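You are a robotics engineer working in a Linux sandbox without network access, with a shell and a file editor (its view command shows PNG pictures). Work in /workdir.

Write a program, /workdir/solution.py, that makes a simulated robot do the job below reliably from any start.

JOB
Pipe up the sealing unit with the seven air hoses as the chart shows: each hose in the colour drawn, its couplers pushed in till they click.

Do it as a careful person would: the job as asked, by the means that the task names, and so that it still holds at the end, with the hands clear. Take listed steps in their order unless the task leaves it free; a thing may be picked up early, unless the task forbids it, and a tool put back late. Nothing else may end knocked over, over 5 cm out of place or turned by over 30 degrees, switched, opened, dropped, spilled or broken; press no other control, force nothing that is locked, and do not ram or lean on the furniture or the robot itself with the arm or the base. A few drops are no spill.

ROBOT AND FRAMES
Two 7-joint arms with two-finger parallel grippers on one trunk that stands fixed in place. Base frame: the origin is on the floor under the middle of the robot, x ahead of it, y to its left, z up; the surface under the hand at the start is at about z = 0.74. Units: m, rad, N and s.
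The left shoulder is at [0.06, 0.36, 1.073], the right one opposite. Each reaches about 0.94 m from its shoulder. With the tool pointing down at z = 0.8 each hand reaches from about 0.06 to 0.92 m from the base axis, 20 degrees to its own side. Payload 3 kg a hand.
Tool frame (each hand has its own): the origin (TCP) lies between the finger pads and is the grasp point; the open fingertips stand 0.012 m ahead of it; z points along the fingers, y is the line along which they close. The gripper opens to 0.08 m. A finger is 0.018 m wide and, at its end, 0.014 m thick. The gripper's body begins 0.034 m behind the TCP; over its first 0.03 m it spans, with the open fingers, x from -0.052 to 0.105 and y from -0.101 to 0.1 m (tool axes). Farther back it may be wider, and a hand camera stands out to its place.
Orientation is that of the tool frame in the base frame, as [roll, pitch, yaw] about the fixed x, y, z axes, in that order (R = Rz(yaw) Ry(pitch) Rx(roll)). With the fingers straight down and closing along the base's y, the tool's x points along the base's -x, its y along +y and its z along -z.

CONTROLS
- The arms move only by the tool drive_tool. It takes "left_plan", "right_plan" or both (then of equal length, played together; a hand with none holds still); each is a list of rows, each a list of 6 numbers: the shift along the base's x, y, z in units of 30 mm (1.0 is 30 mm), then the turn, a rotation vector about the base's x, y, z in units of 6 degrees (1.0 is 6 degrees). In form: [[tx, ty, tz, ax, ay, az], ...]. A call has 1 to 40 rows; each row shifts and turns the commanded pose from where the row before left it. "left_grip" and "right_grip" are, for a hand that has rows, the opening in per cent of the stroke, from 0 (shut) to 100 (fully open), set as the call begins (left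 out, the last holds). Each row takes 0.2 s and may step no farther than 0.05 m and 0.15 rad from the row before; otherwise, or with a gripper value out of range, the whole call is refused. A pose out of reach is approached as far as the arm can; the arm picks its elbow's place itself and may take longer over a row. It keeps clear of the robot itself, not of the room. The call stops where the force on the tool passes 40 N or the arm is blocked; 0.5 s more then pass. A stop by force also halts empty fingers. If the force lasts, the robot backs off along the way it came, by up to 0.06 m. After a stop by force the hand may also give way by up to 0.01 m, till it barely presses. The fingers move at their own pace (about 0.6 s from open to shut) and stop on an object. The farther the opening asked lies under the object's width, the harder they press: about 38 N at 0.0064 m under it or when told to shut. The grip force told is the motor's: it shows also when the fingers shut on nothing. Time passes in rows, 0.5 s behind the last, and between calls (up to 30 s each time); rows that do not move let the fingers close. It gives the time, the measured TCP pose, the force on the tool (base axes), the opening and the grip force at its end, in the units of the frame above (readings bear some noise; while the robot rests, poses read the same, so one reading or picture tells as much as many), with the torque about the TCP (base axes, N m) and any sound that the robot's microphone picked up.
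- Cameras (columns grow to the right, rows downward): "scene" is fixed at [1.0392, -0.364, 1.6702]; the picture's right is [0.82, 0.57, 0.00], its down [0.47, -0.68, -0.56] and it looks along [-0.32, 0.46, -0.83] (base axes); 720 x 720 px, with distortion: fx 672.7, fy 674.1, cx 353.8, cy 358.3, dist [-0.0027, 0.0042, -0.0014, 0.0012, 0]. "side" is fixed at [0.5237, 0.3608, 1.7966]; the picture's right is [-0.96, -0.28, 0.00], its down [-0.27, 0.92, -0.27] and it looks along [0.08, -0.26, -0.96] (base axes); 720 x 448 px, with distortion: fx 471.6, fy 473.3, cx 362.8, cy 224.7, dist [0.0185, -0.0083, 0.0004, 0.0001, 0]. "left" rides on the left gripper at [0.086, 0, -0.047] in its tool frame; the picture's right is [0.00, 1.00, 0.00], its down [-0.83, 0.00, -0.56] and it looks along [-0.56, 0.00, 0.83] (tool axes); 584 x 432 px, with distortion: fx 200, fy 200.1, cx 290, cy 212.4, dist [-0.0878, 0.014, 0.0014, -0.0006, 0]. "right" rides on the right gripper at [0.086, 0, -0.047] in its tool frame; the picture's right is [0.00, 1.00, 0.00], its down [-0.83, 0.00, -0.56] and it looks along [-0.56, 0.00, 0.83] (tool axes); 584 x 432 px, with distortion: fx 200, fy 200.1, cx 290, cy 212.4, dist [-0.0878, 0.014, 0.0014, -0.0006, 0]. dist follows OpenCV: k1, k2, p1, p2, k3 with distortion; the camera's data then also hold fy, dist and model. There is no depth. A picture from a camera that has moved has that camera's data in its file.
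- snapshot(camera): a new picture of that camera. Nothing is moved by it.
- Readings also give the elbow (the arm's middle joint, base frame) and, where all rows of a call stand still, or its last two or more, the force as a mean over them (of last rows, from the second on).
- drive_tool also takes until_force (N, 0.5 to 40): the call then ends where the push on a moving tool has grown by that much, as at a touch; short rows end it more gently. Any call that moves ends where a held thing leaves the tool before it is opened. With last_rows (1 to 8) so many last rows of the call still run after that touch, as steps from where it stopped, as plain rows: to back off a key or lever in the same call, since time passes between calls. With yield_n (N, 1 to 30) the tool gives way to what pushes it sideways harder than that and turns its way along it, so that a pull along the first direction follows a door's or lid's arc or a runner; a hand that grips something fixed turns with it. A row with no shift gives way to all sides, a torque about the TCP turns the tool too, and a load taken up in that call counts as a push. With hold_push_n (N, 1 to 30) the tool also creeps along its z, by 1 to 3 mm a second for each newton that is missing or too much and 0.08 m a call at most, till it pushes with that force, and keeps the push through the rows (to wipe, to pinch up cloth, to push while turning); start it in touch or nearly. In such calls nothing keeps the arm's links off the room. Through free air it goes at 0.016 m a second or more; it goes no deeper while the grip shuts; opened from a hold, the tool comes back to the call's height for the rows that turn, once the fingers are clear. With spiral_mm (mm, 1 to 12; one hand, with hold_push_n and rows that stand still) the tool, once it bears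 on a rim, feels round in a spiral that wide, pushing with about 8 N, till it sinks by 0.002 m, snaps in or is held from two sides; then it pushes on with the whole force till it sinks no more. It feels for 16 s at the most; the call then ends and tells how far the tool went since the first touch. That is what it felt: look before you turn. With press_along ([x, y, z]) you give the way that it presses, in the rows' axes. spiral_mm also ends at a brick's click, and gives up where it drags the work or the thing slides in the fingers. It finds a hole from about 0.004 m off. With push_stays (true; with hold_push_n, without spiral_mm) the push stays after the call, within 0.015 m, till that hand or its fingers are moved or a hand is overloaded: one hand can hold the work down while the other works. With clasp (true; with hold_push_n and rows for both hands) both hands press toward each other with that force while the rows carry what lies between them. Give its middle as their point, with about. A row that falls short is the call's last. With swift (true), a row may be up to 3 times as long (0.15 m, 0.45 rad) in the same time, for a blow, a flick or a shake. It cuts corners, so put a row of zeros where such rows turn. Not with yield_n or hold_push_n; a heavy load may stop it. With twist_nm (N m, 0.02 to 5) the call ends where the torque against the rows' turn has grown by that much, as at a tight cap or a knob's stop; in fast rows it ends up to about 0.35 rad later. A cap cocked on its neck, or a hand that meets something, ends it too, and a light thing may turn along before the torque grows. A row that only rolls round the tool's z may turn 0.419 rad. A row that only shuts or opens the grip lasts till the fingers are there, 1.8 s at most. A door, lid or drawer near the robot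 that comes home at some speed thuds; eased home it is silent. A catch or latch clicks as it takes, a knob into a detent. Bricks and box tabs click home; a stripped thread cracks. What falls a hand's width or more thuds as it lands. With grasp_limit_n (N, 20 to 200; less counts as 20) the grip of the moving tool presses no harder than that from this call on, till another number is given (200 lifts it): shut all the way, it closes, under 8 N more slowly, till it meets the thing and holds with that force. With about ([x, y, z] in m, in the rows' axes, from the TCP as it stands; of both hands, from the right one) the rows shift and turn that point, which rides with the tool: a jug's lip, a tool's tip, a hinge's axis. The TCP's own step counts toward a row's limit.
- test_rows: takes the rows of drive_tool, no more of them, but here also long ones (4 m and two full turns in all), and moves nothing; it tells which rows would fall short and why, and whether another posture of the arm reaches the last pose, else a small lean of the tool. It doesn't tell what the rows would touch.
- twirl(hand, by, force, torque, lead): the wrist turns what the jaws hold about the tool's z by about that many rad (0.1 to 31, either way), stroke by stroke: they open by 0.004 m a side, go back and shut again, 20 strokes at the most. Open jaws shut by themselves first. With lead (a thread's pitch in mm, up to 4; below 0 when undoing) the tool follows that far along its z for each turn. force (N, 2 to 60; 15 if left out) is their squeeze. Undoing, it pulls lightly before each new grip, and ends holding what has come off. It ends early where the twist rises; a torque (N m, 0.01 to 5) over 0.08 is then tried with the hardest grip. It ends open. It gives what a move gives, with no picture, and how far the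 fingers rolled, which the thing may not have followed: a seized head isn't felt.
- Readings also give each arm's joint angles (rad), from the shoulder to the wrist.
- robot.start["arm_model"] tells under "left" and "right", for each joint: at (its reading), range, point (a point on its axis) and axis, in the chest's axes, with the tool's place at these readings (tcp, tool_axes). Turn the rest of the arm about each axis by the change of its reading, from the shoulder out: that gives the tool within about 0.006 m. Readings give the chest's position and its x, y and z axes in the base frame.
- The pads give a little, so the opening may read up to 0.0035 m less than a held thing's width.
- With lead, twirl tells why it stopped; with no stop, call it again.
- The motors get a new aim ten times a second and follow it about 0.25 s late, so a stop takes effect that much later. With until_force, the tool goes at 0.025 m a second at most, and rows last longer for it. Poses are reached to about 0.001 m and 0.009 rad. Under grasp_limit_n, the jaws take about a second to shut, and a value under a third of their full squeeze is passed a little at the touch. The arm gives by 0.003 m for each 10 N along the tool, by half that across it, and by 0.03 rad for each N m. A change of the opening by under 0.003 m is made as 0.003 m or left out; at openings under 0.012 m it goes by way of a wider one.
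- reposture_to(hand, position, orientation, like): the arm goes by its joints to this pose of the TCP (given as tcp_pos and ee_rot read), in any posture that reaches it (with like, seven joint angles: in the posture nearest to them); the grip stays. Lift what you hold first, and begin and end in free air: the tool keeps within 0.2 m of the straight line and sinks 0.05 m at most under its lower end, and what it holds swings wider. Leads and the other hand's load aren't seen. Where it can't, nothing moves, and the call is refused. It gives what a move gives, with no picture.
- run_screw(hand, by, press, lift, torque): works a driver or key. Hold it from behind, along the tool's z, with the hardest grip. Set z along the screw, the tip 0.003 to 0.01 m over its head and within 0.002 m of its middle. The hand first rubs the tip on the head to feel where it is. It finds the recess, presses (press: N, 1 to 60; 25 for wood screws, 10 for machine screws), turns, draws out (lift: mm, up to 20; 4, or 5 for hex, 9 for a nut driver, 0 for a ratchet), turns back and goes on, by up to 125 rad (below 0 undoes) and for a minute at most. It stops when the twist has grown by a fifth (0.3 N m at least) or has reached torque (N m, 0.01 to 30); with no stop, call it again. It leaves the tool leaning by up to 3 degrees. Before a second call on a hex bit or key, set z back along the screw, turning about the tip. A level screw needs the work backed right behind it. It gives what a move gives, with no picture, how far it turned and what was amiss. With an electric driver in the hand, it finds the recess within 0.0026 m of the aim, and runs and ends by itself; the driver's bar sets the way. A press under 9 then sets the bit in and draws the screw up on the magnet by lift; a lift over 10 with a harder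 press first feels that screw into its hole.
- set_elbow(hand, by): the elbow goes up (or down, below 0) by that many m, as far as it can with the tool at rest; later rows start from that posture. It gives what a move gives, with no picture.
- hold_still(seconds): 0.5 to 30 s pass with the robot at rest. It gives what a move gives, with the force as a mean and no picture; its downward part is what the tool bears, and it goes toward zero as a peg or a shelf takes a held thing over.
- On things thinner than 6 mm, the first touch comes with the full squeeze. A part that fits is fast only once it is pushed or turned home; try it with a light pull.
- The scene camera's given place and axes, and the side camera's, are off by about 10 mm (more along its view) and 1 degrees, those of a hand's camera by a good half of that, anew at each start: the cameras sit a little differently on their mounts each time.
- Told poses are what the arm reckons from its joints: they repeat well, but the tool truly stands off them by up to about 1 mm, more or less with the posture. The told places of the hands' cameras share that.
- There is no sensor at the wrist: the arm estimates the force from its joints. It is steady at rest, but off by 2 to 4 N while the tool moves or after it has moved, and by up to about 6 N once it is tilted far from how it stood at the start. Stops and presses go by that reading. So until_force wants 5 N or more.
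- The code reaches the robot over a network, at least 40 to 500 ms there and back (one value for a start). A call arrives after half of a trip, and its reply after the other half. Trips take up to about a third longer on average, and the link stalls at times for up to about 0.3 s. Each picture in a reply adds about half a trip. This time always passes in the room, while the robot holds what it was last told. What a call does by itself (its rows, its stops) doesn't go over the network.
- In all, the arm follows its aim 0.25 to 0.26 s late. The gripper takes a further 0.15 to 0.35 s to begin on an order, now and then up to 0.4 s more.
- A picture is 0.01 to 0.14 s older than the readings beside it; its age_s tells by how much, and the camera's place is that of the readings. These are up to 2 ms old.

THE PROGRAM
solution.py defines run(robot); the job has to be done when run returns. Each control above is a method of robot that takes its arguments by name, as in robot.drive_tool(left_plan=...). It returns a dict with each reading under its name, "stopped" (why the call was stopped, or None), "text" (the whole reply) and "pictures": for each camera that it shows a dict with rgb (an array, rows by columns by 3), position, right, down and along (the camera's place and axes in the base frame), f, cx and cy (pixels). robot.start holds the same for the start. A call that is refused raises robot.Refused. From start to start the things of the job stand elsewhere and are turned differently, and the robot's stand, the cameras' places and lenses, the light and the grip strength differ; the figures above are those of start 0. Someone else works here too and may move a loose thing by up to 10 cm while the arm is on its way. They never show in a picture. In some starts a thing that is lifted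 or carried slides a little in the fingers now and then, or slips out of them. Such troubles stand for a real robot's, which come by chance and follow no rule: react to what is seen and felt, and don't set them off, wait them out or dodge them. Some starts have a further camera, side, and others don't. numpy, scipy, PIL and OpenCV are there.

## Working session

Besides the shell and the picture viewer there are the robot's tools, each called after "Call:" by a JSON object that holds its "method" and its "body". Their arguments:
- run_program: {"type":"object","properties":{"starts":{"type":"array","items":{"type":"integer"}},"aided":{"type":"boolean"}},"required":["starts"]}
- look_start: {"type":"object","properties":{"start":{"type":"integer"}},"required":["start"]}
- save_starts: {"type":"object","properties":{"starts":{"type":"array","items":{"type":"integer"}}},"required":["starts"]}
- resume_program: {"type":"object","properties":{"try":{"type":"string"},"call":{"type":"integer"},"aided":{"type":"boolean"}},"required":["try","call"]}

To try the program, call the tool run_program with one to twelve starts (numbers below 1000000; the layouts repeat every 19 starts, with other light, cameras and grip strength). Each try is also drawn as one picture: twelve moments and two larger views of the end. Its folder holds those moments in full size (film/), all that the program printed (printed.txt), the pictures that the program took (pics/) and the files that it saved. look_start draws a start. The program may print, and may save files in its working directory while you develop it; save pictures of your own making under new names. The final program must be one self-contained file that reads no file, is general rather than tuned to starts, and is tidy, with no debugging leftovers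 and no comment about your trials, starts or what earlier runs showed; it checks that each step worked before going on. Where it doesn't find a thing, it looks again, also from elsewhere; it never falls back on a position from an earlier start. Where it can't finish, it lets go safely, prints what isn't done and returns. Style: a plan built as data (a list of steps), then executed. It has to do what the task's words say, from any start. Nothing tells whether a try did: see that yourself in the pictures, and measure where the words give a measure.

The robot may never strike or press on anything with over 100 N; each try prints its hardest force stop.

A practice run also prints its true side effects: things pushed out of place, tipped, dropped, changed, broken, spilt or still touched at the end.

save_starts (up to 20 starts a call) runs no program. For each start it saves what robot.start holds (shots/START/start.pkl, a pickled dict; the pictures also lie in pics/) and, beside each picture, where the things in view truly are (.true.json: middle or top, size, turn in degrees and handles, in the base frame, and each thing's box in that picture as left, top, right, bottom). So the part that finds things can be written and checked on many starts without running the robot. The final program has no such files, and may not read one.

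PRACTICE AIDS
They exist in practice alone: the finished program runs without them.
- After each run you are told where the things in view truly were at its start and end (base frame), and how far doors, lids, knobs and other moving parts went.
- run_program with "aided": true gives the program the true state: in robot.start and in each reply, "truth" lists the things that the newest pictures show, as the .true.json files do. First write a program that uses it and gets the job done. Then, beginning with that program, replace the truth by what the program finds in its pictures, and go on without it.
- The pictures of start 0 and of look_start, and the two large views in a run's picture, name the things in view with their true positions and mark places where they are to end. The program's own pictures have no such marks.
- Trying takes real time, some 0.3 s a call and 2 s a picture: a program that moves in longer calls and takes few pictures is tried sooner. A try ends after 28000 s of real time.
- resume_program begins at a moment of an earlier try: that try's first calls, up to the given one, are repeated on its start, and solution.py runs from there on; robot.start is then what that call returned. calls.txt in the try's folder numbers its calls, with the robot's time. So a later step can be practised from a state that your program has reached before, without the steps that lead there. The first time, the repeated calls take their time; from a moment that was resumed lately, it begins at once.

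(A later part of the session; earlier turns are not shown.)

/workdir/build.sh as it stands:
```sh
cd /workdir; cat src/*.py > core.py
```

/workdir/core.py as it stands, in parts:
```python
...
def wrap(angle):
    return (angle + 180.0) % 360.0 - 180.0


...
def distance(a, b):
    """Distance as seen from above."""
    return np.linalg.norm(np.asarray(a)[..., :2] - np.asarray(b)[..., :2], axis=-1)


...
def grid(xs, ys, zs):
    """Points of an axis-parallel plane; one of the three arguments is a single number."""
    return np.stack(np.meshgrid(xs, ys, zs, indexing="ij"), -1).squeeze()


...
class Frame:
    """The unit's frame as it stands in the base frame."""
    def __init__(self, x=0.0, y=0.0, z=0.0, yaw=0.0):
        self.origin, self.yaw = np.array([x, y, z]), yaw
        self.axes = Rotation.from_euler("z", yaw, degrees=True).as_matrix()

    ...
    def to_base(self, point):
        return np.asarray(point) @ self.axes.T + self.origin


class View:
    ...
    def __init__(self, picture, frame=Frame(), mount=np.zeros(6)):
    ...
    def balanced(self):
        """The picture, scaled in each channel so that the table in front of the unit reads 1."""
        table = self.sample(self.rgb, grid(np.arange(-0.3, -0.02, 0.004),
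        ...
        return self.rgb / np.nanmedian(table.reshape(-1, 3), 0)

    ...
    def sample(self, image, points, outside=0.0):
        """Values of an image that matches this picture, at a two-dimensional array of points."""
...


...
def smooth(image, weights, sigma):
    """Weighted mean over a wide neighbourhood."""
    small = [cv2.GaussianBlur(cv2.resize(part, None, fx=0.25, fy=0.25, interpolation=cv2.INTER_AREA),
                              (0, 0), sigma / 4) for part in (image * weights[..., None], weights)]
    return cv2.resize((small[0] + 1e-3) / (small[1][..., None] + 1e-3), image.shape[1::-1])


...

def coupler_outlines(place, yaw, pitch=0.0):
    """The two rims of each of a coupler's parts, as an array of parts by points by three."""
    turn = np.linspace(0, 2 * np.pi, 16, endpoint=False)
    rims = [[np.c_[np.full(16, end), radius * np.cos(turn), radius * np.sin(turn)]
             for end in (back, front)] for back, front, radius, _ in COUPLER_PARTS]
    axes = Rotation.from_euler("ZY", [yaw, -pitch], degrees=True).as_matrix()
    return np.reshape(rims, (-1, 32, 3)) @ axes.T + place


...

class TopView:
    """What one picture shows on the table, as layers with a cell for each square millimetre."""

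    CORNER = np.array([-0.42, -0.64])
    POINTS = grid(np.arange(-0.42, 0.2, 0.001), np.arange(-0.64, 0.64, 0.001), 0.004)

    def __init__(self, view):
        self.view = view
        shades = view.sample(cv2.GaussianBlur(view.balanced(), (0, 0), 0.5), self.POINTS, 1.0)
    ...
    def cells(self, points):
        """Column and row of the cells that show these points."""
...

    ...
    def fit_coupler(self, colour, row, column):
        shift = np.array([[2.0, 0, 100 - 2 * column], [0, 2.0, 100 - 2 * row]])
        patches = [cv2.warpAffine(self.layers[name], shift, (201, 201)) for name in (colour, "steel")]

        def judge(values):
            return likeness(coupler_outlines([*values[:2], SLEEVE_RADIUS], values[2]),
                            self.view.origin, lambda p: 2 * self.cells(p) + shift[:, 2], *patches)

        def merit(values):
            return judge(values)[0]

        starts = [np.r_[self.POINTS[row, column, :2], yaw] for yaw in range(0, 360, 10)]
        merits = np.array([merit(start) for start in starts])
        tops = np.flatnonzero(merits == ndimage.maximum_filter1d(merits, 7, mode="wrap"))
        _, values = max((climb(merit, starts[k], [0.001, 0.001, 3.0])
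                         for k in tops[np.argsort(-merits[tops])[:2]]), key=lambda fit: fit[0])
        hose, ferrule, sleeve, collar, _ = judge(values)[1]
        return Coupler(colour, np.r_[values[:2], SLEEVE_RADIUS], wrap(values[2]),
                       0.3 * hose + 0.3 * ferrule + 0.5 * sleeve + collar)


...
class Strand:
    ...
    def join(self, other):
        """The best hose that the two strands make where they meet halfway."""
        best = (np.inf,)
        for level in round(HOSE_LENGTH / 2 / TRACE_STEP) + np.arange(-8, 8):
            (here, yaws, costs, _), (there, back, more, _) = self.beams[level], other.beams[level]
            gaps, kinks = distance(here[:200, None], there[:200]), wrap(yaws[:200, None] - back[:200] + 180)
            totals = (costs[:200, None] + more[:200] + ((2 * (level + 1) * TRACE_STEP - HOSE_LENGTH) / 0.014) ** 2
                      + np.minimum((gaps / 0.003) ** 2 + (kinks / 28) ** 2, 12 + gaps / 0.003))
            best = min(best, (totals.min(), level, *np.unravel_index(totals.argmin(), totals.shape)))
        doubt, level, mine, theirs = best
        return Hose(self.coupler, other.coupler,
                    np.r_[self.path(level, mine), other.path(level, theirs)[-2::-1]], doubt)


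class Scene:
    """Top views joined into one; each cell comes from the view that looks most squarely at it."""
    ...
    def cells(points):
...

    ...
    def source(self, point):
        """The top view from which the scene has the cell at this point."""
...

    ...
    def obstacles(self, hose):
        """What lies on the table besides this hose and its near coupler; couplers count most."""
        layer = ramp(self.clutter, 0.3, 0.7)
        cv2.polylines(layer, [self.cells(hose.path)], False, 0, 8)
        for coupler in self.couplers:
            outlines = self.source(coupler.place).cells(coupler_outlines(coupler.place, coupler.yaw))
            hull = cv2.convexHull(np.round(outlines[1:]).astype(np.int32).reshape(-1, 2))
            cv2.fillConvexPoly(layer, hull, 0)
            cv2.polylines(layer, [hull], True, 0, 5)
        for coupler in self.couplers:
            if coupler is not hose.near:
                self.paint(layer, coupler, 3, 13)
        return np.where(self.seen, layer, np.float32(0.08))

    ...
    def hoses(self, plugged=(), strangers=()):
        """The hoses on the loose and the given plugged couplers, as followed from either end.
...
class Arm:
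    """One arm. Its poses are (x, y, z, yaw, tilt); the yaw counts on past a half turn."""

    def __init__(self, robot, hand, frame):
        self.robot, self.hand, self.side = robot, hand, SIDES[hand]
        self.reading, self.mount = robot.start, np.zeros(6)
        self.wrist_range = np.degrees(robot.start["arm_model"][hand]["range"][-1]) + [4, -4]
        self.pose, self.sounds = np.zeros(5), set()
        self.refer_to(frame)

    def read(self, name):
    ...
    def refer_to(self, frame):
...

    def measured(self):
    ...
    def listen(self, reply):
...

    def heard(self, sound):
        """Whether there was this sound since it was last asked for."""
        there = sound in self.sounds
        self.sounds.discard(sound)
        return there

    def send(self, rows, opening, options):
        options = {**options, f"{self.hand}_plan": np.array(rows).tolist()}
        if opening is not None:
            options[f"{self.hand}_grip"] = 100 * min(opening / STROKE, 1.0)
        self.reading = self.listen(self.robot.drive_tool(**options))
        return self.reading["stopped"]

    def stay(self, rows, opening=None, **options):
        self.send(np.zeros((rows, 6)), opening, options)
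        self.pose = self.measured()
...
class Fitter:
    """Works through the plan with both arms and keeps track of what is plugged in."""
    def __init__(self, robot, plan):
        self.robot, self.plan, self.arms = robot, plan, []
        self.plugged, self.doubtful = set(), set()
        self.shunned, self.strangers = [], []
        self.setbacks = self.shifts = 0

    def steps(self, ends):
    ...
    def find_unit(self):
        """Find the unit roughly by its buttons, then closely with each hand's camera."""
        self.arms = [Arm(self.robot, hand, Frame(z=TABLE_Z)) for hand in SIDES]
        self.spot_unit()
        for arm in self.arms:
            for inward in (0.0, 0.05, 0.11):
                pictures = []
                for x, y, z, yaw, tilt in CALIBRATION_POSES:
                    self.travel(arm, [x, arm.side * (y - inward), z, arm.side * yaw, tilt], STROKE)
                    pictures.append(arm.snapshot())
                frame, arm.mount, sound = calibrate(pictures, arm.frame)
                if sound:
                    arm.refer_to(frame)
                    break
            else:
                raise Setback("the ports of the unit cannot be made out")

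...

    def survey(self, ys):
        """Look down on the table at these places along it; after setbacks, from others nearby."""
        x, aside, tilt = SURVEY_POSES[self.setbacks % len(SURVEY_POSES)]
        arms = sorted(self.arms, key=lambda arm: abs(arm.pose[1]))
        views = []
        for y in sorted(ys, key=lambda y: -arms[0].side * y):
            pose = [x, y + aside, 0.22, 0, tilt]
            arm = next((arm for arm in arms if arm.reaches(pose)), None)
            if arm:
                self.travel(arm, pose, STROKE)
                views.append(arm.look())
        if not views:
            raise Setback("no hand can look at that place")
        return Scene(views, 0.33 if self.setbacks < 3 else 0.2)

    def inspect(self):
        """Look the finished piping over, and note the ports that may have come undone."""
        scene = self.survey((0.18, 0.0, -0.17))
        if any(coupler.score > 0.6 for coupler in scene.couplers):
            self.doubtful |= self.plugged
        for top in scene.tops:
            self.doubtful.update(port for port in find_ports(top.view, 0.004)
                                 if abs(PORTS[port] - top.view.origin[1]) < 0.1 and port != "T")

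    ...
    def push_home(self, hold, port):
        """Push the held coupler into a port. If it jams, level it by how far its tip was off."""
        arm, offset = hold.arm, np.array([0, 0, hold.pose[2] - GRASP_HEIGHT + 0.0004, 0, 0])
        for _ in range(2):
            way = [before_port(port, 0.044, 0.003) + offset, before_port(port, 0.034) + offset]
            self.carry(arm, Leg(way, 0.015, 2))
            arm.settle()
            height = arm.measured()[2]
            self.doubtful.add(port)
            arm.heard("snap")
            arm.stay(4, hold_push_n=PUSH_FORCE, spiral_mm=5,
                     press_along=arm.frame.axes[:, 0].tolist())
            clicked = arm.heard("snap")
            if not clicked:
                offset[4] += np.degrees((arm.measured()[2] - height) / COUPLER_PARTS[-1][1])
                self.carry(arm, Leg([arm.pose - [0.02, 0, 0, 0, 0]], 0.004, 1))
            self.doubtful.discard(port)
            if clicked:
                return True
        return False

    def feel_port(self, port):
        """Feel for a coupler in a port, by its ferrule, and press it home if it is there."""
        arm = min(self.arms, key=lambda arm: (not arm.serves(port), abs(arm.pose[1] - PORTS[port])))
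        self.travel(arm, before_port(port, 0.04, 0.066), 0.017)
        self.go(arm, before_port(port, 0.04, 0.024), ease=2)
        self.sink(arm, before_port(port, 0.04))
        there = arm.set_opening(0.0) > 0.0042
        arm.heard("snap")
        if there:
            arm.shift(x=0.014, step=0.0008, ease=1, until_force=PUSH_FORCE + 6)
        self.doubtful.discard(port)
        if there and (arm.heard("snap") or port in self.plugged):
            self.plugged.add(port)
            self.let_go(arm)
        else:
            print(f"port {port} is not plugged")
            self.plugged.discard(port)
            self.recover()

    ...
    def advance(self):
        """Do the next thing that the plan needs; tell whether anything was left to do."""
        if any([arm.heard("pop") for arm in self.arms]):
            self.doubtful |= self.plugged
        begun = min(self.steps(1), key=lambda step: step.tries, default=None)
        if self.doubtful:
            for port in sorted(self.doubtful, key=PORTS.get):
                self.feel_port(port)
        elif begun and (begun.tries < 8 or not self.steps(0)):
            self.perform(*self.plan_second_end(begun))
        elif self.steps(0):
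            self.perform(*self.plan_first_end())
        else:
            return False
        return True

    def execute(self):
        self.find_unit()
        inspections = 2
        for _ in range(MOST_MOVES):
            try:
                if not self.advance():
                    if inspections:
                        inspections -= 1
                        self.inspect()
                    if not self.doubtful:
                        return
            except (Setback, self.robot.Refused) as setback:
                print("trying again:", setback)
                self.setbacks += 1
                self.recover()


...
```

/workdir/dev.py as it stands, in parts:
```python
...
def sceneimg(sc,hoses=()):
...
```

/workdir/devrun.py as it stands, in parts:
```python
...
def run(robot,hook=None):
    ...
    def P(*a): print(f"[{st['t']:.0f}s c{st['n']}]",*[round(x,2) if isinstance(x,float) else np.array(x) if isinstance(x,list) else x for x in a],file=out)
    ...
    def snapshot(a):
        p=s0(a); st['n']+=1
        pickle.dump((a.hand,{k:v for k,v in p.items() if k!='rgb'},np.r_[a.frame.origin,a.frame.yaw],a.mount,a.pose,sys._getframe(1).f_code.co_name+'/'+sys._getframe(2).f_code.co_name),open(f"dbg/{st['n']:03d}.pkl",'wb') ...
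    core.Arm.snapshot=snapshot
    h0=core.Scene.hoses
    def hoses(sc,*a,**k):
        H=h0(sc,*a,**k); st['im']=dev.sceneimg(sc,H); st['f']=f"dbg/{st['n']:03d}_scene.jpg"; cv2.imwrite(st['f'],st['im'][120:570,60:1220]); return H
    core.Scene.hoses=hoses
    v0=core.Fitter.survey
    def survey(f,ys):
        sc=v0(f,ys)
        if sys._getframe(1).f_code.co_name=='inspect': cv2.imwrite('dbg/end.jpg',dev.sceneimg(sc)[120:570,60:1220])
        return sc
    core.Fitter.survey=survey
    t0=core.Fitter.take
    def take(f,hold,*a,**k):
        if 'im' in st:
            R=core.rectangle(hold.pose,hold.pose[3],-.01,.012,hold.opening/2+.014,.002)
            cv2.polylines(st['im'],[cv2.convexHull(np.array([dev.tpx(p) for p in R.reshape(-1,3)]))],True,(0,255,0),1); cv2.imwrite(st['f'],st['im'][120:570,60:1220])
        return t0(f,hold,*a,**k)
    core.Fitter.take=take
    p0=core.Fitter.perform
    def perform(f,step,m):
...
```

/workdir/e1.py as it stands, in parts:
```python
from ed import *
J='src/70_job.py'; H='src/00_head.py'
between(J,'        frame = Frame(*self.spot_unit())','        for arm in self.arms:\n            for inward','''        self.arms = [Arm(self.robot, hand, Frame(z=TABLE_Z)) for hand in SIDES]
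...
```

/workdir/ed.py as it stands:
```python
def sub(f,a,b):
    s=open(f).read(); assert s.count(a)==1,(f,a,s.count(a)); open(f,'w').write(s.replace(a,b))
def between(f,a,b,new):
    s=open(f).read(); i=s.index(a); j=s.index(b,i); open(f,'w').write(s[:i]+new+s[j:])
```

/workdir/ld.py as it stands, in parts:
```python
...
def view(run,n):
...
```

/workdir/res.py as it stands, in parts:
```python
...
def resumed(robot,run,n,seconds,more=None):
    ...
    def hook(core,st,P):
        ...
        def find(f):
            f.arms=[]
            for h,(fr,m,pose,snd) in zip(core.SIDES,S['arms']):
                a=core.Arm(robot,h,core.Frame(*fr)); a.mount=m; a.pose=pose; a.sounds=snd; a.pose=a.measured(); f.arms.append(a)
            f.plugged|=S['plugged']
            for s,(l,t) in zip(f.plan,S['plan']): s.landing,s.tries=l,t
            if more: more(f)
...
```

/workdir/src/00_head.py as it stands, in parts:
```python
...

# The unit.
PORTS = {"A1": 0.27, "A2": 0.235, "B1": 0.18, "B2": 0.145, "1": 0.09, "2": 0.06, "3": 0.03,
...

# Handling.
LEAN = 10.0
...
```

```bash
cd /workdir; cat > e2.py <<'EOF'
from ed import *
J='src/70_job.py'; H='src/00_head.py'; S='src/30_see.py'; N='src/40_scene.py'; U='src/20_unit.py'; A='src/50_arm.py'
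between(H,'# The unit.','# Handling.','''# The unit: the y of its ports, its red buttons, and the x, y and z ranges of its plate and blocks.
PORTS = {"A1": 0.27, "A2": 0.235, "B1": 0.18, "B2": 0.145, "1": 0.09, "2": 0.06, "3": 0.03,
         "4": 0.0, "5": -0.03, "6": -0.06, "7": -0.09, "C1": -0.145, "C2": -0.18, "T": -0.25}
PORT_HEIGHT = 0.042
BUTTONS = np.array([[0.045, 0.2525], [0.045, 0.1625], [0.045, -0.1625]])
BUTTON_HEIGHT = 0.086
UNIT_ENDS = (-0.275, 0.288)
UNIT_BOXES = (((-0.004, 0.12), (-0.297, 0.307), (0.0, 0.009)),
              ((-0.002, 0.11), UNIT_ENDS, (0.0, 0.09)))

# The table: its rough height in the base frame, and the x and y ranges that are worked in.
TABLE_Z = 0.74
TABLE = ((-0.335, 0.15), (-0.6, 0.6))

# The hoses. A coupler's parts: from and to along its axis, radius, and whether it is coloured.
COLOURS = ("black", "blue", "yellow")
HOSE_LENGTH = 0.415
TRACE_STEP = 0.004
SLEEVE_RADIUS = 0.007
COUPLER_PARTS = ((-0.042, -0.018, 0.002, True), (-0.018, -0.009, 0.0036, False),
                 (-0.009, 0.009, SLEEVE_RADIUS, True), (0.009, 0.017, 0.0065, False),
                 (0.017, 0.025, 0.002, False))
SEATED_GAPS = (0.0245, 0.0295)  # from a port to the ferrule of a coupler that is home

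# The robot.
SIDES = {"left": 1, "right": -1}
SHOULDER = np.array([0.06, 0.36, 1.073])
ARM_STRETCH, WRIST_BACK, WRIST_OFFSET = 0.708, 0.207, 0.088
STROKE = 0.08
PAD_CORNER = np.array([0.0087, 0.0499, 0.0092])
# Sections through a finger, in the tool's frame: z, half width, and y range beyond the opening.
FINGER_SECTIONS = ((0.013, 0.010, -0.003, 0.015), (-0.006, 0.012, -0.003, 0.017),
                   (-0.036, 0.022, 0.008, 0.062))
# The low parts of a hand that grasps at the table: from and to ahead of the TCP, half width.
HAND_PARTS = {"body": (-0.04, 0.028, 0.104), "camera": (-0.12, 0.0, 0.025),
              "box": (0.0, 0.047, 0.03)}

''')
sub(S,'''    small = [cv2.GaussianBlur(cv2.resize(part, None, fx=0.25, fy=0.25, interpolation=cv2.INTER_AREA),
                              (0, 0), sigma / 4) for part in (image * weights[..., None], weights)]
    return cv2.resize((small[0] + 1e-3) / (small[1][..., None] + 1e-3), image.shape[1::-1])
''','''    small = (cv2.resize(part, None, fx=0.25, fy=0.25, interpolation=cv2.INTER_AREA)
             for part in (image * weights[..., None], weights))
    sums, counts = (cv2.GaussianBlur(part, (0, 0), sigma / 4) + 1e-3 for part in small)
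    return cv2.resize(sums / counts[..., None], image.shape[1::-1])
''')
sub(S,'def coupler_outlines(place, yaw, pitch=0.0):','def coupler_outlines(place, yaw):')
sub(S,'''    axes = Rotation.from_euler("ZY", [yaw, -pitch], degrees=True).as_matrix()
    return np.reshape(rims, (-1, 32, 3)) @ axes.T + place
''','''    return Frame(*place, yaw).to_base(np.reshape(rims, (-1, 32, 3)))
''')
sub(S,'''        patches = [cv2.warpAffine(self.layers[name], shift, (201, 201)) for name in (colour, "steel")]
''','''        patches = [cv2.warpAffine(self.layers[name], shift, (201, 201))
                   for name in (colour, "steel")]
''')
sub(S,'class TopView:','''def looks_seated(view, port):
    """Whether the shiny ferrule of a coupler shows at the right distance before a port."""
    xs = np.arange(-0.06, 0.0, 0.0005)
    strip = grid(xs, PORTS[port] + np.linspace(-0.001, 0.001, 3), PORT_HEIGHT)
    light = ndimage.uniform_filter1d(view.sample(view.balanced().min(2), strip).mean(1), 15)
    contrast = light[16:-16] - (light[:-32] + light[32:]) / 2
    return SEATED_GAPS[0] <= -xs[16 + contrast.argmax()] <= SEATED_GAPS[1]


class TopView:''')
sub(N,'''            gaps, kinks = distance(here[:200, None], there[:200]), wrap(yaws[:200, None] - back[:200] + 180)
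            totals = (costs[:200, None] + more[:200] + ((2 * (level + 1) * TRACE_STEP - HOSE_LENGTH) / 0.014) ** 2
                      + np.minimum((gaps / 0.003) ** 2 + (kinks / 28) ** 2, 12 + gaps / 0.003))
            best = min(best, (totals.min(), level, *np.unravel_index(totals.argmin(), totals.shape)))
''','''            gaps = distance(here[:200, None], there[:200]) / 0.003
            kinks = wrap(yaws[:200, None] - back[:200] + 180) / 28
            excess = (2 * (level + 1) * TRACE_STEP - HOSE_LENGTH) / 0.014
            sums = (costs[:200, None] + more[:200] + excess ** 2
                    + np.minimum(gaps ** 2 + kinks ** 2, 12 + gaps))
            best = min(best, (sums.min(), level, *np.unravel_index(sums.argmin(), sums.shape)))
''')
sub(N,'''            outlines = self.source(coupler.place).cells(coupler_outlines(coupler.place, coupler.yaw))
            hull = cv2.convexHull(np.round(outlines[1:]).astype(np.int32).reshape(-1, 2))
''','''            cells = self.source(coupler.place).cells(coupler_outlines(coupler.place, coupler.yaw))
            hull = cv2.convexHull(np.round(cells[1:]).astype(np.int32).reshape(-1, 2))
''')
sub(J,'    def survey(self, ys):','    def views(self, ys):')
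between(J,'        return Scene(views, 0.33','    # Handling.','''        return views

    def survey(self, ys):
        return Scene(self.views(ys), 0.33 if self.setbacks < 3 else 0.2)

    def inspect(self):
        """Look the piping over, and tell which of the plugged ports seem to have come undone."""
        views = self.views((0.18, 0.0, -0.17))
        return {port for port in self.plugged if not looks_seated(
            min(views, key=lambda view: abs(view.origin[1] - PORTS[port])), port)}

''')
sub(J,'''            self.doubtful |= self.plugged
        begun''','''            self.doubtful |= self.plugged
            self.doubtful -= self.plugged - (self.inspect() or self.plugged)
        begun''')
sub(J,'                        self.inspect()\n','                        self.doubtful = self.inspect()\n')
sub(A,'''        self.reading = self.listen(self.robot.drive_tool(**options))
''','''        try:
            self.reading = self.listen(self.robot.drive_tool(**options))
        except self.robot.Refused as refusal:
            return f"refused: {refusal}"
''')
sub(J,'except (Setback, self.robot.Refused) as','except Setback as')
sub('devrun.py',"""    v0=core.Fitter.survey
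    def survey(f,ys):
        sc=v0(f,ys)
        if sys._getframe(1).f_code.co_name=='inspect': cv2.imwrite('dbg/end.jpg',dev.sceneimg(sc)[120:570,60:1220])
        return sc
    core.Fitter.survey=survey
""","""    v0=core.Fitter.inspect
    def inspect(f): r=v0(f); P('INSPECT',r); return r
    core.Fitter.inspect=inspect
""")
EOF
python3 e2.py; sh build.sh; python3 -c "import core"; awk 'length>100{print FILENAME": "FNR": "length}' src/*.py; python3 -m pyflakes core.py; cp core.py solution.py
```

```text
python3.13: No module named pyflakes
```

```bash
cd /workdir; cat > e3.py <<'EOF'
from ed import *
J='src/70_job.py'; A='src/50_arm.py'
sub(A,'''    def __init__(self, robot, hand, frame):
        self.robot, self.hand, self.side = robot, hand, SIDES[hand]
        self.reading, self.mount = robot.start, np.zeros(6)
''','''    def __init__(self, robot, hand, sounds):
        self.robot, self.hand, self.side, self.sounds = robot, hand, SIDES[hand], sounds
        self.reading, self.pose, self.mount = robot.start, np.zeros(5), np.zeros(6)
''')
sub(A,'''        self.pose, self.sounds = np.zeros(5), set()
        self.refer_to(frame)
''','''        self.refer_to(Frame(z=TABLE_Z))
''')
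between(A,'    def heard(self, sound):','    def send(','')
sub(J,'''        self.robot, self.plan, self.arms = robot, plan, []
        self.plugged, self.doubtful = set(), set()
        self.shunned, self.strangers = [], []
        self.setbacks = self.shifts = 0
''','''        self.robot, self.plan = robot, plan
        self.sounds = set()              # heard and not yet dealt with
        self.plugged = set()             # ports whose coupler has clicked
        self.doubtful = set()            # ports that have to be checked by touch
        self.shunned = []                # places where a hold has failed
        self.strangers = []              # the loose couplers before the latest hose was begun
        self.setbacks = self.shifts = 0  # since the latest click
        self.arms = [Arm(robot, hand, self.sounds) for hand in SIDES]
''')
sub(J,'''        self.arms = [Arm(self.robot, hand, Frame(z=TABLE_Z)) for hand in SIDES]
''','')
sub(J,'''            arm.heard("snap")
            arm.stay(4''','''            self.sounds.discard("snap")
            arm.stay(4''')
sub(J,'clicked = arm.heard("snap")','clicked = "snap" in self.sounds')
sub(J,'''        arm.heard("snap")
        if there:''','''        self.sounds.discard("snap")
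        if there:''')
sub(J,'(arm.heard("snap") or port','("snap" in self.sounds or port')
between(J,'        if any([arm.heard("pop")','        begun = ','''        if "pop" in self.sounds:
            self.doubtful |= self.inspect() or self.plugged
            self.sounds.discard("pop")
''')
sub('res.py',"""            f.arms=[]
            for h,(fr,m,pose,snd) in zip(core.SIDES,S['arms']):
                a=core.Arm(robot,h,core.Frame(*fr)); a.mount=m; a.pose=pose; a.sounds=snd; a.pose=a.measured(); f.arms.append(a)
""","""            for a,(fr,m,pose,snd) in zip(f.arms,S['arms']):
                a.mount=m; a.pose=pose; a.refer_to(core.Frame(*fr)); f.sounds|=snd
""")
EOF
python3 e3.py; sh build.sh; python3 -c "import core"; grep -n "heard" core.py; cp core.py solution.py
```

```text
676:            if line.startswith("heard"):
1018:        self.sounds = set()              # heard and not yet dealt with
```

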